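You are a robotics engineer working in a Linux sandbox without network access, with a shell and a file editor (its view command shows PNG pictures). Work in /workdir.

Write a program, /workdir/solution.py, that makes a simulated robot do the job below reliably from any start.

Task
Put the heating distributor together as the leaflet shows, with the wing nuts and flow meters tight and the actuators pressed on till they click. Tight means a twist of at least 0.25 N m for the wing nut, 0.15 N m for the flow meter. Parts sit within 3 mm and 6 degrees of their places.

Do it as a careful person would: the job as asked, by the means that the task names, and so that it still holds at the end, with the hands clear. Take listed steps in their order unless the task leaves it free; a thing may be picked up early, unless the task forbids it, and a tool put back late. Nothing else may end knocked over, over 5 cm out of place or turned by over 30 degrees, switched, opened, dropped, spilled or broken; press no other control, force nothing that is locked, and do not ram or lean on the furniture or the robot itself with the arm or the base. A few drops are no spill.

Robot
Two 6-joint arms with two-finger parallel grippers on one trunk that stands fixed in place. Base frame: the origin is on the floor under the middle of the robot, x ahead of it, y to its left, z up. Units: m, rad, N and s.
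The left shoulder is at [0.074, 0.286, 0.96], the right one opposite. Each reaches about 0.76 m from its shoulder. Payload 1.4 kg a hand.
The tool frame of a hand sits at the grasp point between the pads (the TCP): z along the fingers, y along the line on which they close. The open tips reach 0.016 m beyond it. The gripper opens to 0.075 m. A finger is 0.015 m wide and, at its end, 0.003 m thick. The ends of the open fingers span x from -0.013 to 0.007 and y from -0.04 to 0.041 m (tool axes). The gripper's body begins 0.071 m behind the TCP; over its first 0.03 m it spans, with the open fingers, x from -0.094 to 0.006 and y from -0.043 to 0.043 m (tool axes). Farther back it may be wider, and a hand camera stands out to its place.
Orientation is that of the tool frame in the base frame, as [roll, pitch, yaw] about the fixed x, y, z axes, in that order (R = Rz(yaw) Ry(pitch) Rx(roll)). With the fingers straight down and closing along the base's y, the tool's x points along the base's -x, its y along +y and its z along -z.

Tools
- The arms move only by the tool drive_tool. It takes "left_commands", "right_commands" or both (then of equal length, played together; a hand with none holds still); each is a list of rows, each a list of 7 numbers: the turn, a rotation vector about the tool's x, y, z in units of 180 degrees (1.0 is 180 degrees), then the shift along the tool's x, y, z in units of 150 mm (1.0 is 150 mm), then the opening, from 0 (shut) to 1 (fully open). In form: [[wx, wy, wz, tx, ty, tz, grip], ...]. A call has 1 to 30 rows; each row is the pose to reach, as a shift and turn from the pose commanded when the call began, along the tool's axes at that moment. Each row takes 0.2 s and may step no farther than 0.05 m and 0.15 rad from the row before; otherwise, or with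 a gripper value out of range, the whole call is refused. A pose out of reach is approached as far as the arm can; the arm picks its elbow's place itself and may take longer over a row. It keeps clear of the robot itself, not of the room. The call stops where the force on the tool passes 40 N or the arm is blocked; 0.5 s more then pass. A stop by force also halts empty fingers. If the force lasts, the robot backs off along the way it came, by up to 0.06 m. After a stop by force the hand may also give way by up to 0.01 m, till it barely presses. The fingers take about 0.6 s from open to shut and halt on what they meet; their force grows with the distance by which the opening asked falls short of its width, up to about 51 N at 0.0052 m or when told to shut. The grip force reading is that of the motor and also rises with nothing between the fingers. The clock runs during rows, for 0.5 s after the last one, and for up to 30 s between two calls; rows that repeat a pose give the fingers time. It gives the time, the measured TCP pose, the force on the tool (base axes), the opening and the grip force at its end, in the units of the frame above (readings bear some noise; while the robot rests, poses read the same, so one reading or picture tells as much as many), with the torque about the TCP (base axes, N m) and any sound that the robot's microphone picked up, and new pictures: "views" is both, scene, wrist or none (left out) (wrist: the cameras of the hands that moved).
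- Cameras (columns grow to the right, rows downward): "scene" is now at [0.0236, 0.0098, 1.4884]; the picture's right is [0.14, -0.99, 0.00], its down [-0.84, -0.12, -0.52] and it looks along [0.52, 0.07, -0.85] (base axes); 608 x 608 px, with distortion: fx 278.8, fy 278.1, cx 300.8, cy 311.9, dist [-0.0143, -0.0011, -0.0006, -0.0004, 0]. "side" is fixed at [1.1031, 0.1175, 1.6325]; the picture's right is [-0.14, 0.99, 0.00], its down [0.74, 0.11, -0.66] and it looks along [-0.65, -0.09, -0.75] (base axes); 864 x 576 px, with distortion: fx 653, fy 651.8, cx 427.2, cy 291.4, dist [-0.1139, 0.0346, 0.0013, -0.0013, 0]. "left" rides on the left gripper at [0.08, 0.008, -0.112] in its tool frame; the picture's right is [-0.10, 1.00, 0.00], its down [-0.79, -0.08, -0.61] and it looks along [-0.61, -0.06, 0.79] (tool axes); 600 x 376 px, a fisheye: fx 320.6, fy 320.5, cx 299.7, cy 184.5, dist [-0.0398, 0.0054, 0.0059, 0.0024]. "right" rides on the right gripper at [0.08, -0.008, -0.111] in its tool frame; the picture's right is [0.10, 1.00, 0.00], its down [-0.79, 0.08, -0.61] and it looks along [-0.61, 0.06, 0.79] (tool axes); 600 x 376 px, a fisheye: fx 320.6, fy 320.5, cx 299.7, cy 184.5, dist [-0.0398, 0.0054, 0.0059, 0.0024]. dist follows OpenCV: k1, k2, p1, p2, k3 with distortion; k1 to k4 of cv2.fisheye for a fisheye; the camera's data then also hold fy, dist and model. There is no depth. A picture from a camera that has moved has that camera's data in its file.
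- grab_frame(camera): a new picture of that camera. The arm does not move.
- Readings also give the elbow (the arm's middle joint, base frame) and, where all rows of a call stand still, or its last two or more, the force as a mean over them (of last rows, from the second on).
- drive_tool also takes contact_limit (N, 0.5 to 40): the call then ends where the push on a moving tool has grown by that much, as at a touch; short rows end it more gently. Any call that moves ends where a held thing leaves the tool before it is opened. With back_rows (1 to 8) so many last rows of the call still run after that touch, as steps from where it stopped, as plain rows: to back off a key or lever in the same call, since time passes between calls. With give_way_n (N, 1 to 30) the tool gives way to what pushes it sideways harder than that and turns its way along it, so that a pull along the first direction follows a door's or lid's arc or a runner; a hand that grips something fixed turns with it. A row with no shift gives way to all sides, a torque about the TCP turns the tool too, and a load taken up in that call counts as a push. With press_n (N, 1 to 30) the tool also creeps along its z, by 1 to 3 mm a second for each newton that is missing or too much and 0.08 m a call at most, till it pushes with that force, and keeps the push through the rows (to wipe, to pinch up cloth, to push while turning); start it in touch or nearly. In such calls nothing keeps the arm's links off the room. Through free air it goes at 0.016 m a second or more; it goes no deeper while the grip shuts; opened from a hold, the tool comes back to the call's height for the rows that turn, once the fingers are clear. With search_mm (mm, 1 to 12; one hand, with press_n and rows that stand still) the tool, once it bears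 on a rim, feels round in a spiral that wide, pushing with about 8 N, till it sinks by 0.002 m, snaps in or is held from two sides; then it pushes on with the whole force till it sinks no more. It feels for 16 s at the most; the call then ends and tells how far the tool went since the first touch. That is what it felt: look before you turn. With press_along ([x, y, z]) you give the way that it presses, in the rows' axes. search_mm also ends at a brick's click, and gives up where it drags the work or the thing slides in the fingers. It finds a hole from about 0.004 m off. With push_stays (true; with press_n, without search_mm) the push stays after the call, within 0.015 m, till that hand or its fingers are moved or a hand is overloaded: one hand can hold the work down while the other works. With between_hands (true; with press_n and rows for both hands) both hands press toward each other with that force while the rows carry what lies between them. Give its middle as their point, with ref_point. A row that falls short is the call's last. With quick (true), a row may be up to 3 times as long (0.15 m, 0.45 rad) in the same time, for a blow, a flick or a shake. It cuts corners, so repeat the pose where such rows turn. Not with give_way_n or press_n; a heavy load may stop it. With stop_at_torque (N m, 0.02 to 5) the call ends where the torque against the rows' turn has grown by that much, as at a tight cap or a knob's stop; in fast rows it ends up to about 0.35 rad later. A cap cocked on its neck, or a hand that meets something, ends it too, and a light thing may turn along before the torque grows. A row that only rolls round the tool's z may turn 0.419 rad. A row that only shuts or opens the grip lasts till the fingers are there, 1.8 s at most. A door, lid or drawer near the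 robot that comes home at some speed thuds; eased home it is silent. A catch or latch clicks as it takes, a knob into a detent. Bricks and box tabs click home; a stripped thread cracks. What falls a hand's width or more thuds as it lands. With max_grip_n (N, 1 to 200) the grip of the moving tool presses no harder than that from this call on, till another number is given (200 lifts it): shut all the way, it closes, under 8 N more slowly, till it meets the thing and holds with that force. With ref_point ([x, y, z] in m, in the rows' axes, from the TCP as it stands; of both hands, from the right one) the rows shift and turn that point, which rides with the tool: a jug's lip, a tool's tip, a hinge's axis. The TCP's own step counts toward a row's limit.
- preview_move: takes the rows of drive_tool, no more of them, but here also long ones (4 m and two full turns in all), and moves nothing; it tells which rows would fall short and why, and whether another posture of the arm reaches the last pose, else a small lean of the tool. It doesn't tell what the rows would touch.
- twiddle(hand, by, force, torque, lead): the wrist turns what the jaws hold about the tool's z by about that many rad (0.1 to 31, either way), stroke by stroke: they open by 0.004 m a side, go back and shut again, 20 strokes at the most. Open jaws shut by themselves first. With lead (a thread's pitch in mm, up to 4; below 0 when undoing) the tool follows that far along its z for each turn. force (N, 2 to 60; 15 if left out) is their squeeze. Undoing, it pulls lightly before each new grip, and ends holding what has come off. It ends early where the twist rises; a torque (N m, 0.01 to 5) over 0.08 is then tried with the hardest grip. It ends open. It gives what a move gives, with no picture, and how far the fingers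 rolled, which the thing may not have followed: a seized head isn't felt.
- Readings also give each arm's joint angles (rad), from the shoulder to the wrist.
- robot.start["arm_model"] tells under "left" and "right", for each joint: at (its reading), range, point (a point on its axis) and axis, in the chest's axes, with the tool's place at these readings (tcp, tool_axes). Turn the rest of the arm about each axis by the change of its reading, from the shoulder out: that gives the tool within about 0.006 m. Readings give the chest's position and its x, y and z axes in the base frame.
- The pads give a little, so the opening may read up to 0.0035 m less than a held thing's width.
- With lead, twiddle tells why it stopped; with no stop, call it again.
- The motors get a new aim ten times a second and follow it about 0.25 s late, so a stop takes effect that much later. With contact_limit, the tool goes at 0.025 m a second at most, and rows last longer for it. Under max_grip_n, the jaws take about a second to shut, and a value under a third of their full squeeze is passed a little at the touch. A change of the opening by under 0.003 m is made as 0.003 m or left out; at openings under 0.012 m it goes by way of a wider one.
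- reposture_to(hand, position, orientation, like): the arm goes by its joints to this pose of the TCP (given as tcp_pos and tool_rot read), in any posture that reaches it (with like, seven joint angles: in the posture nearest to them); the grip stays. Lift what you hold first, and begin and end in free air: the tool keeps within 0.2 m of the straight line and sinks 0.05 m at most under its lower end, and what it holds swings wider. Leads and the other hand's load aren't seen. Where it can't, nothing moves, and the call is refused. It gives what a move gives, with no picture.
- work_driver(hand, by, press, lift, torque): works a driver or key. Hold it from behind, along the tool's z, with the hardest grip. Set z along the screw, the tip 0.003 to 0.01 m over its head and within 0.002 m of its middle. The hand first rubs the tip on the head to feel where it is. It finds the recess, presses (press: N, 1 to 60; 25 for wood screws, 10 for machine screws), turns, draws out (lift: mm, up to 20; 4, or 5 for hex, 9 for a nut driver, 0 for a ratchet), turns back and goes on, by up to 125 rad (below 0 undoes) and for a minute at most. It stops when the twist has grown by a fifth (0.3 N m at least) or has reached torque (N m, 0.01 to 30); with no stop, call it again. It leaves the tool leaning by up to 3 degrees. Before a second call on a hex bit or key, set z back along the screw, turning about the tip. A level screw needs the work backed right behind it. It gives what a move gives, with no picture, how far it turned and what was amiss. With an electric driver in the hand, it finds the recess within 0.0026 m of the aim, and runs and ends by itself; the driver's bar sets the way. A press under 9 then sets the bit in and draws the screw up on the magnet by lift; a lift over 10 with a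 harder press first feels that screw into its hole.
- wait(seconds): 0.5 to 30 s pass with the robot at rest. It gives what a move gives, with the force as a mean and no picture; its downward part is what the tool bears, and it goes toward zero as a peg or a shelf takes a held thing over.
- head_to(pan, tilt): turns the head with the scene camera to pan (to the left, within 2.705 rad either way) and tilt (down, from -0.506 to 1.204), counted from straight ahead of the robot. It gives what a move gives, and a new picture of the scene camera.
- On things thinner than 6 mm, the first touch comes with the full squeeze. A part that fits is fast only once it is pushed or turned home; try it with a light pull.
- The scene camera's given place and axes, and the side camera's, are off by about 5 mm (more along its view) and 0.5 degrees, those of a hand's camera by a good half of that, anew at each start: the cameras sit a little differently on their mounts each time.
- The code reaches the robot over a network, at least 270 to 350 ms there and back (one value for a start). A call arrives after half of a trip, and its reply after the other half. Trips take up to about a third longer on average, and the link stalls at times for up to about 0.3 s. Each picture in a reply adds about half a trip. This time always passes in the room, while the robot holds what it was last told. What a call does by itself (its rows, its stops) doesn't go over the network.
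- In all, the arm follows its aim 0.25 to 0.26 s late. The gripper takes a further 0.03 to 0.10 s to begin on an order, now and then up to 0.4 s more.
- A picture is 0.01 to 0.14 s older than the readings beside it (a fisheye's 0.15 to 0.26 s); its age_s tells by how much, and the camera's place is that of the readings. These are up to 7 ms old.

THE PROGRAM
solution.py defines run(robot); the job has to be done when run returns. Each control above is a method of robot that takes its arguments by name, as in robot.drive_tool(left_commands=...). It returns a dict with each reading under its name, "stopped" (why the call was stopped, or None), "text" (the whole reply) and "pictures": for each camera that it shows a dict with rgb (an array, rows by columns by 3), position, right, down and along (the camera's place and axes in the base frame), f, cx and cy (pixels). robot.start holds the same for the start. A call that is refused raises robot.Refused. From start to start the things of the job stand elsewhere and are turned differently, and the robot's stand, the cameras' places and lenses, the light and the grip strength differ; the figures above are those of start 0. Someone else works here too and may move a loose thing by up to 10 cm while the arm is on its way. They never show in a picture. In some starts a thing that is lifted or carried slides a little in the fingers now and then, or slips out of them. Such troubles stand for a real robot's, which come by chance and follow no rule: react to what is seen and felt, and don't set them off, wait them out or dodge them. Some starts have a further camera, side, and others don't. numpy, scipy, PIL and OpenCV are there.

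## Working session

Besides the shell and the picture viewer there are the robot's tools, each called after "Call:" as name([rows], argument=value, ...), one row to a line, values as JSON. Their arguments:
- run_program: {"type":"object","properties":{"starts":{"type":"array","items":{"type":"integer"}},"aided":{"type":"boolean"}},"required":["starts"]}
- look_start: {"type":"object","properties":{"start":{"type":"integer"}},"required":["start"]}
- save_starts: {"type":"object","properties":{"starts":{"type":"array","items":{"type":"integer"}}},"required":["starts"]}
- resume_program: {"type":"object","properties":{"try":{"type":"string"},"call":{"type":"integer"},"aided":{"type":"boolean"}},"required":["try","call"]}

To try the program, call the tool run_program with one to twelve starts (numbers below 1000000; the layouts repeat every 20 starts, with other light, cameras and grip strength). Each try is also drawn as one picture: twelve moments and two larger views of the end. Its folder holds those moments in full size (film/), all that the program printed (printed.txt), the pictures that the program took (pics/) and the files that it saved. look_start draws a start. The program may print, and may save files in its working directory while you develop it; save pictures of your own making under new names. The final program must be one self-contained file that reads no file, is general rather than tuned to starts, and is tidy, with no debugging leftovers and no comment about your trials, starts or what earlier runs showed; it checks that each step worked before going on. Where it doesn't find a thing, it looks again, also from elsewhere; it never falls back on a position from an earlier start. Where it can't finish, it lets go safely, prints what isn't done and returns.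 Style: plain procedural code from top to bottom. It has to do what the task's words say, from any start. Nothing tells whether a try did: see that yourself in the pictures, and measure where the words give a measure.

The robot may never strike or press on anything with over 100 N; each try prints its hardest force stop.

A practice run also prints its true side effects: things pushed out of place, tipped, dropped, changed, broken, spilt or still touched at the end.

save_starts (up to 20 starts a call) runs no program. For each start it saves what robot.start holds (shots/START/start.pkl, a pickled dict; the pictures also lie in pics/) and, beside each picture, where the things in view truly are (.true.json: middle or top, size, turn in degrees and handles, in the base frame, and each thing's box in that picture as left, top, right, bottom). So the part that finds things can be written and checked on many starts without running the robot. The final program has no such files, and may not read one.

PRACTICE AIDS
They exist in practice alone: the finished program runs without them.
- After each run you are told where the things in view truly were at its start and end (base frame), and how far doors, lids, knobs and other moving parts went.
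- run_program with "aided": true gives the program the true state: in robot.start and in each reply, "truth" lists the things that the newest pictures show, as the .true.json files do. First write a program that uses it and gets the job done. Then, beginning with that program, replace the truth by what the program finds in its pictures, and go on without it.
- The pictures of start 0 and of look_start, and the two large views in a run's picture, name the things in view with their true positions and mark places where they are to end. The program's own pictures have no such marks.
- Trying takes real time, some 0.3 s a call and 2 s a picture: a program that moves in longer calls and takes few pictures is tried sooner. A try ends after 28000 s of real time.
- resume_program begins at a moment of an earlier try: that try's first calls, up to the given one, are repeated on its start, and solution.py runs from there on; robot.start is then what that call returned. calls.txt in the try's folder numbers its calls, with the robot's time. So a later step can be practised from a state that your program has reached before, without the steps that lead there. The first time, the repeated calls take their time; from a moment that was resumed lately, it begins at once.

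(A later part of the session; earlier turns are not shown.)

```bash
cd /workdir && cat cam0.py vis0.py g1.py g3.py g6.py
```

```text
import numpy as np, cv2, json
def loadpic(f):
    j=json.load(open(f.replace('.png','.json')))
    c={k:(np.array(v) if isinstance(v,list) else v) for k,v in j.items()}
    c['rgb']=cv2.imread(f)[:,:,::-1].copy(); return c
def camT(c):
    R=np.array([c['right'],c['down'],c['along']]).T; u,_,v=np.linalg.svd(R)
    T=np.eye(4); T[:3,:3]=u@v; T[:3,3]=c['position']; return T
def pix(c,X):
    X=np.asarray(X,float); k=c['dist']
    if c['model']=='fisheye':
        r=np.hypot(X[...,0],X[...,1])+1e-12; t=np.arctan2(r,X[...,2]); t2=t*t
        s=t*(1+t2*(k[0]+t2*(k[1]+t2*(k[2]+t2*k[3]))))/r
        x,y=X[...,0]*s,X[...,1]*s
    else:
        a,b=X[...,0]/X[...,2],X[...,1]/X[...,2]; r2=a*a+b*b; s=1+r2*(k[0]+r2*(k[1]+r2*k[4]))
        x=a*s+2*k[2]*a*b+k[3]*(r2+2*a*a); y=b*s+k[2]*(r2+2*b*b)+2*k[3]*a*b
    return np.stack([c['f']*x+c['cx'],c['fy']*y+c['cy']],-1)
def rays(c,uv):
    uv=np.asarray(uv,float); K=np.array([[c['f'],0,c['cx']],[0,c['fy'],c['cy']],[0,0,1]])
    p=uv.reshape(-1,1,2)
    n=(cv2.fisheye.undistortPoints(p,K,np.array(c['dist'],float)) if c['model']=='fisheye' else cv2.undistortPoints(p,K,np.array(c['dist'],float))).reshape(uv.shape)
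    d=np.concatenate([n,np.ones(n.shape[:-1]+(1,))],-1); return d/np.linalg.norm(d,axis=-1,keepdims=True)
def proj(c,P,T=None):
    T=camT(c) if T is None else T
    return pix(c,(np.asarray(P,float)-T[:3,3])@T[:3,:3])
def tri(obs):
    A=np.zeros((3,3));b=np.zeros(3)
    for c,uv in obs:
        T=camT(c); d=T[:3,:3]@rays(c,uv); M=np.eye(3)-np.outer(d,d); A+=M; b+=M@T[:3,3]
    return np.linalg.solve(A,b)
def onz(c,uv,z,T=None):
    T=camT(c) if T is None else T
    d=rays(c,uv)@T[:3,:3].T; return T[:3,3]+d*((z-T[2,3])/d[...,2])[...,None]
from lib0 import *
from cam0 import *
from scipy.spatial import ConvexHull
STUFF=['wood','steel','brass','red','blue','white','grey','hole','glass','hand']
WOOD,STEEL,BRASS,RED,BLUE,WHITE,GREY,HOLE,GLASS,HAND=range(10)
# log(R/G), log(B/G), log(G): mean and spread
MEAN=np.array([[.21,-.33,4.9],[0,0,4.6],[.2,-.8,4.8],[1.3,.25,3.8],[-.7,.6,4.3],[0,0,5.2],[-.03,.06,4.5],[.15,-.25,3.4],[.03,-.03,4.8],[0,0,4.0]])
SPREAD=np.array([[.05,.08,.4],[.06,.1,.8],[.08,.22,.6],[.35,.2,.5],[.25,.2,.5],[.04,.06,.35],[.05,.08,.5],[.2,.3,.4],[.07,.1,.4],[.05,.05,.5]])
def solid(verts,stuff,T=None,pitch=0.003):
    v=np.array(verts,float)
    if T is not None: v=v@T[:3,:3].T+T[:3,3]
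    hull=ConvexHull(v); eq=hull.equations; rows=[]
    for i,(tri,nbs) in enumerate(zip(hull.simplices,hull.neighbors)):
        for k,j in enumerate(nbs):
            if j>i and eq[i,:3]@eq[j,:3]<0.99999:
                a,b=v[np.delete(tri,k)]; L=np.linalg.norm(b-a); n=max(1,int(L/pitch+0.5))
                if L>0.0008: rows+=[np.r_[a+(b-a)*(m+.5)/n,(b-a)/L,eq[i,:3],eq[j,:3]] for m in range(n)]
    return dict(verts=v,planes=eq[np.unique(eq.round(5)+0.0,axis=0,return_index=True)[1]],edges=np.array(rows if pitch<1 else []).reshape(-1,12),stuff=stuff)
def box(x,y,z,stuff,T=None,pitch=0.003): return solid([(a,b,c) for a in x for b in y for c in z],stuff,T,pitch)
def rod(rings,stuff,T=None,n=20,phase=0.0,pitch=0.002):
    a=phase+np.arange(n)*2*np.pi/n; grow=1 if n<10 else 2/(1+np.cos(np.pi/n))
    return solid([(grow*r*np.cos(t),grow*r*np.sin(t),z) for r,z in rings for t in a],stuff,T,pitch)
def model(solids):
    m=dict(planes=np.vstack([s['planes'] for s in solids]),first=np.cumsum([0]+[len(s['planes']) for s in solids[:-1]]),
           stuff=np.array([s['stuff'] for s in solids]),edges=np.vstack([s['edges'] for s in solids]),
           edge_stuff=np.repeat([s['stuff'] for s in solids],[len(s['edges']) for s in solids]),verts=np.vstack([s['verts'] for s in solids]),solids=solids)
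    m['edge_solid']=np.concatenate([[i]*len(s['edges']) for i,s in enumerate(solids)])
    return m
def cast(scene,origin,dirs):
    best=np.full(len(dirs),np.inf); stuff=np.full(len(dirs),WOOD)
    for m,T in scene:
        o=(origin-T[:3,3])@T[:3,:3]; D=dirs@T[:3,:3]
        den=D@m['planes'][:,:3].T; den[den==0]=1e-12
        t=-(m['planes'][:,:3]@o+m['planes'][:,3])/den
        enter=np.maximum.reduceat(np.where(den<0,t,-np.inf),m['first'],axis=1)
        leave=np.minimum.reduceat(np.where(den>0,t,np.inf),m['first'],axis=1)
        enter[(enter>leave)|(enter<0)]=np.inf
        k=enter.argmin(1); t=enter[np.arange(len(k)),k]; hit=t<best
        best[hit]=t[hit]; stuff[hit]=m['stuff'][k[hit]]
    return best,stuff
def unit(v): return v/np.linalg.norm(v,axis=-1,keepdims=True)
def outline(c,Tc,m,T,others=(),same=False):
    """visible edge samples: index, stuff inside, stuff outside, outward direction (model frame)"""
    o=(Tc[:3,3]-T[:3,3])@T[:3,:3]; E=m['edges']; v=E[:,:3]-o
    f1=(v*E[:,6:9]).sum(1)<0; f2=(v*E[:,9:12]).sum(1)<0
    keep=(f1!=f2)|(same&f1&f2&((E[:,6:9]*E[:,9:12]).sum(1)<0.7))
    X=(E[:,:3]@T[:3,:3].T+T[:3,3]-Tc[:3,3])@Tc[:3,:3]; uv=pix(c,X); H,W=c['rgb'].shape[:2]
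    keep&=(X[:,2]>0.3*np.linalg.norm(X,axis=1))&(uv[:,0]>4)&(uv[:,0]<W-5)&(uv[:,1]>4)&(uv[:,1]<H-5)
    i=np.nonzero(keep)[0]
    if len(i)==0: return i,i,i,np.zeros((0,3))
    d=unit(v[i]); dist=np.linalg.norm(v[i],axis=1); out=unit(np.cross(d,E[i,3:6])); out*=np.sign((out*(E[i,6:9]+E[i,9:12])).sum(1)+1e-9)[:,None]
    scene=[(m,T)]+list(others); px=1/c['f']
    t,s=cast(scene,Tc[:3,3],unit(np.vstack([d-0.05*px*out,d-1.5*px*out,d+1.5*px*out]))@T[:3,:3].T); t=t.reshape(3,-1); s=s.reshape(3,-1)
    ok=(t[0]>dist-0.002)&(s[0]==m['edge_stuff'][i])&(t[2]>dist-0.004)
    if not same: ok&=(s[1]!=s[2])&(s[1]==s[0])
    return i[ok],s[1][ok],s[2][ok],out[ok]
def chroma(rgb):
    L=np.log(rgb+10.0); return np.stack([L[...,0]-L[...,1],L[...,2]-L[...,1],L[...,1]],-1)
def measure(c,Tc,m,T,seen,reach):
    i,inner,outer,out=seen; P=m['edges'][i,:3]; tan=m['edges'][i,3:6]
    A=inv(Tc)@T; X=P@A[:3,:3].T+A[:3,3]; uv=pix(c,X)
    G=np.stack([(pix(c,X+1e-5*A[:3,k])-uv)/1e-5 for k in range(3)],-1)
    t=unit(np.einsum('nij,nj->ni',G,tan)); n=np.stack([t[:,1],-t[:,0]],-1); n*=np.sign(np.einsum('ni,nij,nj->n',n,G,out))[:,None]
    g=np.einsum('ni,nij->nj',n,G); J=np.hstack([g,np.cross(P,g)])
    if 'soft' not in c: c['soft']=cv2.GaussianBlur((c['rgb'].astype(np.float32)/255)**2.2,(0,0),0.6)
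    s=np.arange(-reach-2,reach+2.1,0.5); prof=0
    for side in (-1,0,1):
        q=(uv[:,None]+s[None,:,None]*n[:,None]+side*t[:,None]).astype(np.float32)
        prof=prof+cv2.remap(c['soft'],q[...,0],q[...,1],cv2.INTER_LINEAR,borderMode=cv2.BORDER_REPLICATE)/3
    shown=255*prof**(1/2.2); F=chroma(shown); gap=MEAN[inner]-MEAN[outer]; w=gap/(SPREAD[inner]**2+SPREAD[outer]**2+1e-9); w/=(w*gap).sum(1,keepdims=True)+1e-9
    match=np.einsum('nsk,nk->ns',F[:,:-8]-F[:,8:],w); match[inner==outer]=0.4
    slope=np.linalg.norm(prof[:,5:-3]-prof[:,3:-5],axis=2); s=s[4:-4]; sharp=np.linalg.norm(shown[:,5:-3]-shown[:,3:-5],axis=2)
    peak=np.zeros(slope.shape,bool); peak[:,1:-1]=(slope[:,1:-1]>=slope[:,:-2])&(slope[:,1:-1]>slope[:,2:])
    good=np.clip((match-0.15)/0.4,0,1)*sharp/(sharp+8)*peak
    k=np.clip((good*np.exp(-0.5*(s/reach)**2)).argmax(1),1,len(s)-2); r=np.arange(len(k))
    a,b,d=slope[r,k-1],slope[r,k],slope[r,k+1]
    off=s[k]+0.5*np.clip(0.5*(a-d)/np.minimum(a-2*b+d,-1e-6),-1,1)
    return J,off,good[r,k],uv,n
def twist(T): return np.r_[T[:3,3],logR(T[:3,:3])]
def step(x): return pose(x[:3],rv(x[3:]))
def fit(views,m,T0,sigma,reaches=(12,8,5,3,2,2),same=False):
    """views: (picture, camera pose, other things). sigma: prior spread in the model's axes"""
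    T=T0.copy(); prior=np.diag(1/np.array(sigma,float)**2) if np.ndim(sigma)==1 else np.linalg.inv(sigma)
    for reach in reaches:
        parts=[]
        for c,Tc,others in views:
            seen=outline(c,Tc,m,T,others,same and reach<=2)
            if len(seen[0]): parts.append(measure(c,Tc,m,T,seen,reach))
        if not parts: return T,0,0,prior
        J,off,good=(np.concatenate([p[k] for p in parts]) for k in range(3))
        x=np.zeros(6); e=twist(inv(T0)@T)
        for scale in np.geomspace(reach,max(0.5,reach/5),6):
            w=good/(1+((off-J@x)/scale)**2)**2/max(1.0,reach/3)**2
            H=J.T@(J*w[:,None])+prior; x=np.linalg.solve(H,J.T@(w*off)-prior@e)
        T=T@step(x)
    hits=(np.abs(off-J@x)<1.0)&(good>0.2)
    return T,hits.mean(),hits.sum(),H
def draw(c,Tc,scene,scale=2,same=True,crop=None):
    im=cv2.resize(c['rgb'][:,:,::-1],None,fx=scale,fy=scale,interpolation=cv2.INTER_CUBIC)
    for k,(m,T) in enumerate(scene):
        i,*_=outline(c,Tc,m,T,[s for j,s in enumerate(scene) if j!=k and s[0] is not m],same)
        for u,v in proj(c,m['edges'][i,:3]@T[:3,:3].T+T[:3,3],Tc):
            cv2.circle(im,(int(((u+.5)*scale-.5)*16),int(((v+.5)*scale-.5)*16)),12,(0,255,0),-1,cv2.LINE_AA,4)
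    if crop is not None: im=im[int(crop[1]*scale):int(crop[3]*scale),int(crop[0]*scale):int(crop[2]*scale)]
    return im
def grid(ims,cols,f='v/a.png'):
    H=max(i.shape[0] for i in ims); W=max(i.shape[1] for i in ims)
    ims=[cv2.copyMakeBorder(i,0,H-i.shape[0],0,W-i.shape[1],0) for i in ims]
    while len(ims)%cols: ims.append(ims[0]*0)
    cv2.imwrite(f,np.vstack([np.hstack(ims[i:i+cols]) for i in range(0,len(ims),cols)]))
def logpics(run):
    import glob
    L=pickle.load(open(glob.glob(f'runs/{run}*/log.pkl')[0],'rb')); out=[]
    for e in L:
        r=e['r']; h=e['h']
        if h in r.get('pictures',{}):
            c=r['pictures'][h]; c['h']=h; c['tag']=e['tag']; c['r']=r; c['cmd']=e['cmd']
            c['q']=canon(h,r[h+'_joint angles']); c['tool']=pose(r[h+'_tcp_pos'],Rot.from_euler('xyz',r[h+'_tool_rot']).as_matrix()); out.append(c)
    return out

def shapefit(make,theta,tsig,groups,iters=4,reach=3,same=False,verbose=True):
    """make(theta,key)->model. groups: dicts(views=[(c,Tc,others,key)],T0,T,sigma) each with one free pose"""
    from scipy.spatial import cKDTree
    theta=np.array(theta,float); th0=theta.copy(); tsig=np.array(tsig,float); free=np.nonzero(tsig>0)[0]
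    for it in range(iters):
        cache={}
        def M(j,key):
            if (j,key) not in cache:
                t=theta.copy()
                if j>=0: t[j]+=0.2
                cache[j,key]=make(t,key)
            return cache[j,key]
        A=np.diag(1/tsig[free]**2); b=-A@(theta-th0)[free]; keep=[]; res=[]
        for g in groups:
            Js=[];Ks=[];os=[];ws=[]
            for c,Tc,others,key in g['views']:
                m=M(-1,key); seen=outline(c,Tc,m,g['T'],others,same)
                if len(seen[0])==0: continue
                J,off,good,uv,n=measure(c,Tc,m,g['T'],seen,reach); E=m['edges'][seen[0]]; K=np.zeros((len(off),len(free)))
                for a,j in enumerate(free):
                    E2=M(j,key)['edges']; f=lambda e:np.hstack([e[:,:3],0.02*(e[:,6:9]+e[:,9:12])])
                    e2=E2[cKDTree(f(E2)).query(f(E))[1]]; d=e2[:,:3]-E[:,:3]; d-=e2[:,3:6]*(d*e2[:,3:6]).sum(1,keepdims=True)
                    d[np.linalg.norm(d,axis=1)>0.0005]=0; K[:,a]=(J[:,:3]*d).sum(1)/0.2
                Js.append(J);Ks.append(K);os.append(off);ws.append(good/(1+(off/(reach/3))**2)**2)
            if not Js: keep.append(None); continue
            J,K,o,w=map(np.concatenate,(Js,Ks,os,ws)); pr=np.diag(1/np.array(g['sigma'])**2); e=twist(inv(g['T0'])@g['T'])
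            H=J.T@(J*w[:,None])+pr; B=J.T@(K*w[:,None]); r=J.T@(w*o)-pr@e; Hi=np.linalg.inv(H)
            A=A+K.T@(K*w[:,None])-B.T@Hi@B; b=b+K.T@(w*o)-B.T@Hi@r; keep.append((Hi,B,r)); res.append(np.c_[o,w])
        d=np.linalg.solve(A,b); theta[free]+=d
        for g,k in zip(groups,keep):
            if k: g['T']=g['T']@step(k[0]@(k[2]-k[1]@d))
        R=np.vstack(res)
        if verbose and it==iters-1: print('reach',reach,'rms',np.sqrt((R[:,0]**2*R[:,1]).sum()/R[:,1].sum()).round(3),'w',R[:,1].mean().round(2),theta.round(2),'sd',np.sqrt(np.diag(np.linalg.inv(A))).round(2))
    return theta
from vis0 import *
def stand(L=0.088,a=0.019,b=0.091,t=0.012):
    S=[box((-.135,.135),(-.098,.098),(0,t),WOOD),box((-L,L),(a,b),(t,t+.0004),RED),box((-L,L),(-b,-a),(t,t+.0004),BLUE)]
    for s in (-1,1):
        S+=[box((s*.095,s*.117),(-.085,.085),(t,.046),STEEL,pitch=9)]
    return model(S)
if __name__=='__main__':
    P=logpics('004'); m=stand(); T0=pose([0.44,0.36,0.74],Rz(-np.pi/2)); ims=[]
    for k,c in enumerate(P[:14]):
        Tc=camT(c); T,q,n,H=fit([(c,Tc,[])],m,T0,[.02]*3+[.06]*3,(24,20,16,12,8,5,3,2,2))
        Tt=T0@inv(T)@Tc; tool=Tt@inv(Tc)@c['tool']
        print(k,'q%.2f'%q,n,'tcp err',((tool[:3,3]-c['tool'][:3,3])*1000).round(1),'rot',np.degrees(logR(tool[:3,:3]@c['tool'][:3,:3].T)).round(2),'sd',(np.sqrt(np.diag(np.linalg.inv(H)))*1000).round(1))
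        ims.append(draw(c,Tc,[(m,T)],1.05,False))
    grid(ims[:9],3)
from g1 import *
P=logpics('004'); T0=pose([0.44,0.36,0.74],Rz(-np.pi/2)); m=stand()
for c in P[:13]:
    T=fit([(c,camT(c),[])],m,T0,[.02]*3+[.06]*3,(24,20,16,12,8,5,3,2,2))[0]; c['Ts']=inv(T)@camT(c)
def rect(c,Tc,o,u,v,ur,vr,res=0.00025,tick=0.01):
    us=np.arange(ur[0],ur[1],res); vs=np.arange(vr[1],vr[0],-res); U,V=np.meshgrid(us,vs)
    X=np.array(o)+U[...,None]*np.array(u)+V[...,None]*np.array(v); uv=proj(c,X,Tc).astype(np.float32)
    im=cv2.remap((255*(c['rgb'][:,:,::-1]/255)**0.75).astype(np.uint8),uv[...,0],uv[...,1],cv2.INTER_CUBIC)
    for a in np.arange(np.ceil(ur[0]/tick),ur[1]/tick):
        x=int(round((a*tick-ur[0])/res)); cv2.putText(im,'%d'%round(a*tick*1000),(x-8,10),0,0.33,(0,255,255),1)
        for b in np.arange(np.ceil(vr[0]/tick),vr[1]/tick):
            y=int(round((vr[1]-b*tick)/res)); cv2.circle(im,(x,y),1,(0,255,0),-1)
    for b in np.arange(np.ceil(vr[0]/tick),vr[1]/tick):
        cv2.putText(im,'%d'%round(b*tick*1000),(0,int(round((vr[1]-b*tick)/res))+4),0,0.33,(0,255,255),1)
    return im
if __name__=='__main__':
    ims=[rect(P[k],P[k]['Ts'],(x,0,0),(0,1,0),(0,0,1),(-.11,.11),(0,.125)) for k,x in ((3,-.095),(4,.095),(6,-.095),(11,.095))]
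    ims+=[rect(P[k],P[k]['Ts'],(0,0,.052),(0,1,0),(1,0,0),(-.11,.11),vr) for k,vr in ((7,(-.14,-.06)),(10,(.06,.14)))]
    grid(ims,2)
from vis0 import *
def hand(t,w):
    t=np.array(t)/1000; S=[]; y0=w/2
    for s in (-1,1):
        V=lambda x,y,z:(x,s*(y0+y),z)
        zk=t[4]; f=(0.0145-zk)/(0.0145+0.05); xk=t[1]+(t[3]-t[1])*f; yk=t[9]*max(0,f)
        mid=[V(.007,0,zk),V(xk,yk,zk),V(t[7],t[5],zk),V(xk,.004+yk,zk)]
        S.append(solid([V(t[0],0,.016),V(t[0],t[2],.016),V(t[1],0,.0145),V(t[1],.002,.0145)]+mid,HAND,pitch=0.0015))
        S.append(solid(mid+[V(.007,.004,-.05),V(t[8],t[6],-.05),V(t[3],t[9],-.05),V(t[3],.02,-.05)],HAND))
        S.append(box((-.095,.008),(s*(y0-.045),s*(y0+.036)),(-.071,-.052),HAND,pitch=9) if s>0 else box((-.095,.008),(s*(y0+.002),s*(y0+.036)),(-.071,-.052),HAND,pitch=9))
    S.append(box((-.094,.012),(-.046,.046),(-.1,-.071),HAND,pitch=9))
    return model(S)
if __name__=='__main__':
    th=[5,-3,2,-52,-4,6,28,7,7,0]; G=[]
    for s in range(20):
        S.r=pickle.load(open(f'shots/{s}/start.pkl','rb'))
        for h in HANDS:
            c=S.r['pictures'][h]; G.append(dict(views=[(c,inv(meas(h))@camT(c),[],0.075)],T0=np.eye(4),T=np.eye(4),sigma=[.002]*3+[.004]*3))
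    Q=logpics('005')
    for h in HANDS:
        v=[(c,inv(c['tool'])@camT(c),[],round(c['r'][h+'_opening'],4)) for c in Q if c['h']==h and c['tag']=='open']
        G.append(dict(views=v,T0=np.eye(4),T=np.eye(4),sigma=[.002]*3+[.004]*3))
    for g in G:
        c,Tc,_,w=g['views'][0]; g['T']=fit([(c,Tc,[])],hand(th,w),g['T0'],g['sigma'],(12,8,6))[0]
    sg=[3,3,2,10,5,3,10,.5,.5,1]
    for reach in (10,6,3,2): th=shapefit(hand,th,sg,G,3,reach)
    X=np.array([twist(g['T']) for g in G])*1000; print(X.mean(0),X.std(0)); print(X[10:12],X[-2:])
    ims=[draw(c,Tc,[(hand(th,w),g['T'])],2,False,(80,110,520,330)) for g in G[-2:] for c,Tc,_,w in g['views'][::3]]
    grid(ims,2)
```

View /workdir/start0/pics/000_scene.png

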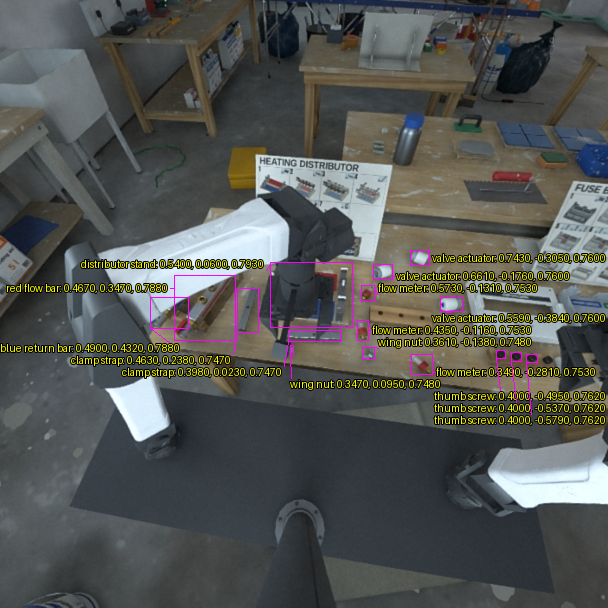

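```bash
cd /workdir && cat sheet.py dump.py exp.py && ls runs runs/004_start5 && python3 dump.py | cut -c1-260 | head -60
```

```text
import sys,cv2,numpy as np,glob
# usage: sheet.py run cols scale crop(x0,y0,x1,y1 or -) ids...
run=glob.glob(f'runs/{sys.argv[1]}*')[0]; cols=int(sys.argv[2]); sc=float(sys.argv[3]); crop=sys.argv[4]
ims=[]
for i in sys.argv[5:]:
    f=sorted(glob.glob(f'{run}/pics/{i}*.png' if not i.isdigit() else f'{run}/pics/{int(i):03d}_*.png'))[0]
    im=cv2.imread(f)
    if crop!='-':
        a=list(map(int,crop.split(','))); im=im[a[1]:a[3],a[0]:a[2]]
    im=cv2.resize(im,None,fx=sc,fy=sc,interpolation=cv2.INTER_CUBIC if sc>1 else cv2.INTER_AREA)
    cv2.putText(im,f.split('/')[-1][:-4],(3,14),0,0.5,(0,255,255),1); ims.append(im)
H=max(i.shape[0] for i in ims); W=max(i.shape[1] for i in ims)
ims=[cv2.copyMakeBorder(i,0,H-i.shape[0],0,W-i.shape[1],0) for i in ims]
while len(ims)%cols: ims.append(ims[0]*0)
cv2.imwrite('v/a.png',np.vstack([np.hstack(ims[i:i+cols]) for i in range(0,len(ims),cols)]))
import json,glob,pickle,sys
for s in range(20):
    th={}
    for f in sorted(glob.glob(f'shots/{s}/pics/*.true.json')):
        for t in json.load(open(f))['things']:
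            th[(t['name'],tuple(t['centre']))]=t
    d=pickle.load(open(f'shots/{s}/start.pkl','rb'))
    print('==',s,list(d['pictures']),d['left_tcp_pos'],d['right_tcp_pos'],d['head pan, tilt'], d['chest position'])
    o=''
    for k in sorted(th):
        t=th[k]
        if 'thumb' in t['name']: continue
        o+=f"{t['name'][:9]}({t['centre'][0]:.3f},{t['centre'][1]:.3f},{t['centre'][2]:.3f},y{t['yaw']:.0f},t{t['tilt']}) "
    print(o)
def run(robot):
    init(robot)
    st=[t for t in robot.start['truth']['things'] if 'stand' in t['name']][0] if isinstance(robot.start['truth'],dict) else None
    print(str(robot.start['truth'])[:300])
    if st is None:
        st=[t for t in robot.start['truth'] if 'stand' in t['name']][0]
    c=np.array(st['centre']); c[2]=0.752
    rng=np.random.default_rng(1)
    park={'left':pose([0.28,0.5,0.98],down(0.6,0.2)),'right':pose([0.28,-0.5,0.98],down(-0.6,0.2))}
    for h in HANDS: swing(h,park[h])
    for h in HANDS:
        if np.hypot(*(c-BASE[h])[:2])>0.68: continue
        p=S.r['pictures'].get(h) or robot.start['pictures'][h]
        n=0
        for tries in range(200000):
            q=np.array([bearing(h,c)+rng.uniform(-.5,.5),rng.uniform(0,1.5),rng.uniform(.4,2.2),rng.uniform(0,1.5),rng.uniform(-.7,.7),rng.uniform(-2,2)])
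            T=fk(h,q); cam=T[:3,3]+T[:3,:3]@[0.08,0,-0.112]; d=T[:3,:3].T@(c-cam); dist=np.linalg.norm(d)
            if not(0.885<T[2,3]<0.97) or T[2,2]>-0.72 or T[0,3]<0.3 or T[0,3]>c[0]+0.05 or cam[2]<0.93 or dist>0.34: continue
            if (T[:3,3]+T[:3,:3]@[-0.095,0,-0.06])[2]<0.89 or ik(h,T,0.03) is None: continue
            if abs(d[1]/dist)>0.3 or not(0.1<-d[0]/d[2]<0.5): continue
            q0=ik(h,S.cmd[h],-0.05)
            if min(fk(h,q0+(q-q0)*s)[2,3] for s in np.linspace(0,1,12))<0.88: continue
            swing(h,T,views='wrist',tag='cal')
            if 'out of reach' in S.r['text']: S.cmd[h]=meas(h); print('short')
            n+=1
            if n%3==0:
                dq=rng.uniform(-.04,.04,6); T=fk(h,q+dq)
                if ik(h,T) is not None: swing(h,T,views='wrist',tag='cal'); n+=1
            if n>=36: break
        swing(h,pose([0.35,BASE[h][1]*0.7,0.99],down(0,0.3)))
        swing(h,park[h])
    save()
runs:
002_start0
003_start5
004_start5
005_start5
006_start1
006_start25
006_start3

runs/004_start5:
calls.txt
film
film.png
log.pkl
pics
printed.txt
solution.py
== 0 ['scene', 'right', 'left', 'side'] [0.2666, 0.0511, 1.0053] [0.242, -0.487, 0.9827] [0.14, 1.019] [0.0, 0.0002, 0.96]
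blue retu(0.490,0.432,0.788,y-16,t0) clamp str(0.398,0.023,0.747,y5,t0) clamp str(0.463,0.238,0.747,y89,t0) distribut(0.540,0.060,0.793,y-90,t0) flow mete(0.349,-0.281,0.753,y47,t90) flow mete(0.435,-0.116,0.753,y13,t90) flow mete(0.573,-0.131,0.753,y-30,t90) 
== 1 ['scene', 'right', 'left', 'side'] [0.2697, 0.047, 0.9889] [0.2286, -0.4985, 1.0197] [0.012, 1.03] [0.0001, 0.0002, 0.9601]
blue retu(0.420,0.352,0.788,y13,t0) clamp str(0.313,-0.132,0.747,y168,t0) clamp str(0.341,0.109,0.747,y8,t0) distribut(0.506,0.002,0.793,y98,t0) flow mete(0.361,-0.425,0.753,y47,t90) flow mete(0.489,-0.342,0.753,y81,t90) flow mete(0.519,-0.410,0.753,y127,t90) 
== 2 ['scene', 'right', 'left', 'side'] [0.3119, 0.1171, 0.9649] [0.2976, -0.1488, 0.9656] [0.251, 1.023] [0.0, -0.0001, 0.9601]
blue retu(0.517,0.510,0.788,y-10,t0) clamp str(0.361,0.241,0.747,y-161,t0) clamp str(0.405,0.064,0.747,y1,t0) distribut(0.550,0.205,0.793,y98,t0) flow mete(0.325,-0.071,0.753,y171,t90) flow mete(0.359,0.001,0.753,y20,t90) flow mete(0.364,-0.258,0.753,y-100,t90
== 3 ['scene', 'right', 'left', 'side'] [0.2481, 0.1121, 1.0223] [0.2723, -0.4475, 1.0162] [0.279, 1.07] [0.0002, -0.0001, 0.9599]
blue retu(0.512,0.576,0.788,y-6,t0) clamp str(0.311,0.328,0.747,y0,t0) clamp str(0.318,0.123,0.747,y14,t0) distribut(0.501,0.206,0.793,y-95,t0) flow mete(0.333,-0.007,0.753,y63,t90) flow mete(0.610,-0.121,0.753,y-19,t90) flow mete(0.620,0.010,0.753,y-172,t90) 
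== 4 ['scene', 'right', 'left', 'side'] [0.303, 0.1351, 0.9656] [0.3113, -0.1154, 0.9662] [0.271, 1.045] [-0.0001, 0.0001, 0.9601]
blue retu(0.453,0.528,0.788,y11,t0) clamp str(0.367,0.215,0.747,y-174,t0) clamp str(0.419,-0.094,0.747,y170,t0) distribut(0.562,0.156,0.793,y180,t0) flow mete(0.349,0.096,0.753,y5,t90) flow mete(0.662,-0.031,0.753,y9,t90) flow mete(0.676,0.017,0.753,y114,t90) 
== 5 ['scene', 'right', 'left', 'side'] [0.2553, 0.3697, 0.9632] [0.2716, -0.0003, 0.9656] [0.398, 1.107] [-0.0, 0.0001, 0.9599]
blue retu(0.425,0.754,0.788,y1,t0) clamp str(0.249,0.259,0.747,y7,t0) clamp str(0.460,0.556,0.747,y105,t0) distribut(0.440,0.360,0.793,y-90,t0) flow mete(0.233,-0.012,0.753,y-145,t90) flow mete(0.234,0.421,0.753,y-122,t90) flow mete(0.323,0.080,0.753,y175,t90)
== 6 ['scene', 'right', 'left', 'side'] [0.3157, 0.2355, 0.9649] [0.2929, -0.4084, 0.9627] [0.443, 1.009] [0.0, 0.0, 0.9601]
blue retu(0.439,0.579,0.788,y-6,t0) clamp str(0.286,-0.069,0.747,y165,t0) clamp str(0.348,0.205,0.747,y-175,t0) distribut(0.537,0.224,0.793,y-86,t0) flow mete(0.264,0.017,0.753,y145,t90) flow mete(0.489,-0.039,0.753,y35,t90) flow mete(0.597,0.029,0.753,y34,t90
== 7 ['scene', 'right', 'left', 'side'] [0.2695, 0.4505, 0.9618] [0.2535, -0.4713, 1.015] [0.239, 0.969] [-0.0001, -0.0001, 0.96]
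bar rest(0.505,0.434,0.760,y3,t0) blue retu(0.485,0.477,0.788,y3,t0) clamp str(0.414,-0.037,0.747,y12,t0) clamp str(0.556,0.287,0.747,y92,t0) distribut(0.617,0.106,0.793,y-79,t0) flow mete(0.418,0.063,0.753,y117,t90) flow mete(0.512,-0.124,0.753,y-130,t90) flo
== 8 ['scene', 'right', 'left', 'side'] [0.3192, 0.0878, 0.9662] [0.2491, -0.4796, 0.9615] [0.093, 1.182] [0.0001, -0.0001, 0.96]
blue retu(0.549,0.370,0.788,y14,t0) clamp str(0.430,-0.085,0.747,y0,t0) clamp str(0.541,0.173,0.747,y-86,t0) distribut(0.572,-0.010,0.793,y-95,t0) flow mete(0.383,-0.131,0.753,y-126,t90) flow mete(0.562,-0.401,0.753,y-119,t90) flow mete(0.728,-0.141,0.753,y-43
== 9 ['scene', 'right', 'left', 'side'] [0.2891, 0.4197, 0.9639] [0.3358, -0.2066, 0.9645] [0.164, 0.894] [0.0001, -0.0002, 0.96]
bar rest(0.472,0.396,0.760,y12,t0) blue retu(0.446,0.435,0.788,y12,t0) clamp str(0.376,-0.087,0.747,y-2,t0) clamp str(0.406,0.181,0.747,y-7,t0) distribut(0.540,0.060,0.793,y-90,t0) flow mete(0.411,-0.076,0.753,y-27,t90) flow mete(0.487,-0.376,0.753,y-150,t90) 
== 10 ['scene', 'right', 'left', 'side'] [0.2451, 0.484, 0.9625] [0.2758, -0.4374, 0.9618] [0.328, 1.154] [-0.0001, 0.0001, 0.96]
blue retu(0.474,0.616,0.778,y-2,t0) clamp str(0.320,0.276,0.747,y-12,t0) clamp str(0.343,0.082,0.747,y179,t0) distribut(0.493,0.242,0.793,y-89,t0) flow mete(0.342,-0.035,0.753,y-168,t90) flow mete(0.362,0.276,0.753,y-34,t90) flow mete(0.612,-0.048,0.753,y61,t9
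== 11 ['scene', 'right', 'left', 'side'] [0.363, 0.2461, 0.965] [0.2758, -0.4395, 0.9613] [0.237, 0.909] [-0.0, 0.0001, 0.96]
blue retu(0.523,0.529,0.788,y0,t0) clamp str(0.408,0.267,0.747,y6,t0) clamp str(0.430,0.065,0.747,y0,t0) distribut(0.591,0.165,0.793,y98,t0) flow mete(0.386,0.146,0.753,y165,t90) flow mete(0.390,-0.090,0.753,y-83,t90) flow mete(0.468,-0.036,0.753,y3,t90) red f
== 12 ['scene', 'right', 'left', 'side'] [0.2583, 0.473, 1.0112] [0.2709, -0.4541, 1.0108] [0.227, 0.883] [-0.0001, 0.0001, 0.96]
blue retu(0.528,0.618,0.760,y-130,t93) clamp str(0.504,0.387,0.747,y-103,t0) clamp str(0.505,0.273,0.747,y-95,t0) distribut(0.494,0.139,0.793,y1,t0) flow mete(0.342,-0.187,0.753,y140,t90) flow mete(0.515,-0.133,0.753,y105,t90) flow mete(0.529,-0.236,0.753,y-13
== 13 ['scene', 'right', 'left', 'side'] [0.3485, 0.3214, 0.9651] [0.2987, -0.3982, 0.9612] [0.094, 0.96] [0.0002, 0.0002, 0.9598]
blue retu(0.575,0.531,0.788,y-10,t0) clamp str(0.361,0.302,0.747,y8,t0) clamp str(0.371,0.128,0.747,y-6,t0) distribut(0.513,0.208,0.793,y-86,t0) flow mete(0.277,0.101,0.753,y142,t90) flow mete(0.572,-0.261,0.753,y148,t90) flow mete(0.602,-0.189,0.753,y-52,t90)
== 14 ['scene', 'right', 'left', 'side'] [0.3125, 0.1128, 0.9654] [0.2622, -0.4624, 1.0072] [0.321, 1.07] [0.0001, -0.0001, 0.9599]
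blue retu(0.461,0.553,0.778,y177,t0) clamp str(0.286,-0.012,0.747,y1,t0) clamp str(0.328,0.061,0.747,y1,t0) distribut(0.519,0.189,0.793,y-87,t0) flow mete(0.414,-0.014,0.753,y95,t90) flow mete(0.513,-0.025,0.753,y43,t90) flow mete(0.587,-0.251,0.753,y-59,t90) 
== 15 ['scene', 'right', 'left', 'side'] [0.2604, 0.0803, 0.9909] [0.3413, -0.1977, 0.9653] [0.147, 1.005] [-0.0, 0.0, 0.9599]
blue retu(0.609,0.513,0.765,y16,t73) clamp str(0.397,0.230,0.747,y6,t0) clamp str(0.430,0.015,0.747,y0,t0) distribut(0.594,0.155,0.793,y-107,t0) flow mete(0.383,-0.061,0.753,y62,t90) flow mete(0.493,-0.307,0.753,y30,t90) flow mete(0.536,-0.059,0.753,y58,t90) m
== 16 ['scene', 'right', 'left', 'side'] [0.3452, 0.1903, 0.9661] [0.3085, -0.1237, 0.9667] [0.178, 1.002] [-0.0001, 0.0, 0.9599]
bar rest(0.555,0.435,0.760,y-17,t0) blue retu(0.552,0.482,0.788,y-17,t0) clamp str(0.401,0.180,0.747,y1,t0) clamp str(0.455,0.037,0.747,y3,t0) distribut(0.640,0.130,0.793,y84,t0) flow mete(0.402,-0.265,0.753,y161,t90) flow mete(0.493,-0.326,0.753,y137,t90) flo
== 17 ['scene', 'right', 'left', 'side'] [0.3047, 0.1334, 0.9656] [0.2672, -0.4522, 0.9621] [0.258, 0.946] [-0.0, -0.0001, 0.9599]
blue retu(0.491,0.540,0.788,y10,t0) clamp str(0.380,0.065,0.747,y0,t0) clamp str(0.381,0.269,0.747,y-5,t0) distribut(0.525,0.192,0.793,y-85,t0) flow mete(0.319,0.201,0.753,y-87,t90) flow mete(0.595,-0.140,0.753,y-132,t90) flow mete(0.669,-0.197,0.753,y158,t90)
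== 18 ['scene', 'right', 'left', 'side'] [0.3312, 0.27, 0.9639] [0.3057, -0.3834, 0.9609] [0.386, 1.103] [-0.0, 0.0, 0.96]
blue retu(0.596,0.688,0.788,y-9,t0) clamp str(0.396,0.355,0.747,y-3,t0) clamp str(0.452,0.391,0.747,y177,t0) distribut(0.607,0.336,0.793,y-101,t0) flow mete(0.448,0.131,0.753,y-111,t90) flow mete(0.598,-0.090,0.753,y-159,t90) flow mete(0.682,-0.091,0.753,y135,
== 19 ['scene', 'right', 'left', 'side'] [0.2758, 0.4381, 0.9935] [0.3012, -0.1383, 0.9646] [0.206, 1.002] [-0.0001, -0.0, 0.9601]
bar rest(0.574,0.406,0.760,y0,t0) blue retu(0.525,0.486,0.782,y160,t3) clamp str(0.395,-0.012,0.747,y6,t0) clamp str(0.443,0.194,0.747,y17,t0) distribut(0.590,0.110,0.793,y-90,t0) flow mete(0.457,-0.102,0.753,y110,t90) flow mete(0.686,-0.113,0.753,y7,t90) flow
```

```bash
cd /workdir && python3 sheet.py 004 3 1 - 24 25 26 27 28 29 30 31 32 33 34 36 && cp v/a.png v/b.png && python3 sheet.py 004 4 0.8 - 37 38 39 48 49 50 51 52 53 54 55 56 57 58 59 61 62 63 64 65; cat shots/5/pics/000_scene.true.json | head -c 2500
```

```text
{"time_s": 0.0, "things": [{"name": "distributor stand", "centre": [0.44, 0.36, 0.793], "size": [0.27, 0.196, 0.106], "yaw": -90.0, "tilt": 0, "foot_top_z": [0.74, 0.846], "box": [197, 231, 308, 309]}, {"name": "red flow bar", "centre": [0.427, 0.666, 0.788], "size": [0.31, 0.042, 0.076], "yaw": 1.0, "tilt": 0, "foot_top_z": [0.75, 0.826], "box": [121, 211, 172, 269]}, {"name": "blue return bar", "centre": [0.425, 0.754, 0.788], "size": [0.31, 0.042, 0.076], "yaw": 1.0, "tilt": 0, "foot_top_z": [0.75, 0.826], "box": [109, 195, 161, 257]}, {"name": "clamp strap", "centre": [0.46, 0.556, 0.747], "size": [0.022, 0.154, 0.015], "yaw": 105.0, "tilt": 0, "foot_top_z": [0.74, 0.755], "box": [189, 254, 199, 264]}, {"name": "clamp strap", "centre": [0.249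, 0.259, 0.747], "size": [0.022, 0.154, 0.015], "yaw": 7.0, "tilt": 0, "foot_top_z": [0.74, 0.755], "box": [227, 321, 284, 345]}, {"name": "wing nut", "centre": [0.474, 0.187, 0.748], "size": [0.042, 0.017, 0.022], "yaw": 38.0, "tilt": 90, "foot_top_z": [0.74, 0.757], "box": [308, 270, 317, 282]}, {"name": "wing nut", "centre": [0.461, -0.073, 0.748], "size": [0.042, 0.017, 0.022], "yaw": 108.0, "tilt": 90, "foot_top_z": [0.74, 0.757]}, {"name": "flow meter", "centre": [0.234, 0.421, 0.753], "size": [0.026, 0.026, 0.064], "yaw": -122.0, "tilt": 90, "foot_top_z": [0.74, 0.766], "box": [192, 306, 206, 326]}, {"name": "valve actuator", "centre": [0.483, 0.108, 0.76], "size": [0.04, 0.04, 0.053], "yaw": 54.0, "tilt": 90, "foot_top_z": [0.74, 0.78], "box": [328, 270, 348, 290]}, {"name": "flow meter", "centre": [0.323, 0.08, 0.753], "size": [0.026, 0.026, 0.064], "yaw": 175.0, "tilt": 90, "foot_top_z": [0.736, 0.77], "box": [316, 325, 340, 338]}, {"name": "valve actuator", "centre": [0.231, 0.123, 0.76], "size": [0.04, 0.04, 0.053], "yaw": -45.0, "tilt": 90, "foot_top_z": [0.74, 0.78], "box": [289, 346, 312, 367]}, {"name": "flow meter", "centre": [0.233, -0.012, 0.753], "size": [0.026, 0.026, 0.064], "yaw": -145.0, "tilt": 90, "foot_top_z": [0.74, 0.766], "box": [344, 363, 357, 390]}, {"name": "valve actuator", "centre": [0.585, 0.066, 0.76], "size": [0.04, 0.04, 0.053], "yaw": 93.0, "tilt": 90, "foot_top_z": [0.74, 0.78], "box": [353, 250, 373, 263]}, {"name": "meter holder", "centre": [0.368, 0.066, 0.751], "size": [0.184, 0.056, 0.022], "yaw": -102.0, "tilt": 0, "foot_top_z": [0.74, 0.762], "box": [305, 295, 374, 347]}, {"name": "thumb screw", "centre": [0.3, -0.195, 0.762], "size": [0.02, 0.02, 0.031], "yaw": -90.0Traceback (most recent call last):
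  File "/workdir/sheet.py", line 6, in <module>
    f=sorted(glob.glob(f'{run}/pics/{i}*.png' if not i.isdigit() else f'{run}/pics/{int(i):03d}_*.png'))[0]
      ~~~~~~~~~~~~~~~~~~~~~~~~~~~~~~~~~~~~~~~~~~~~~~~~~~~~~~~~~~~~~~~~~~~~~~~~~~~~~~~~~~~~~~~~~~~~~~~~~~^^^
IndexError: list index out of range
```

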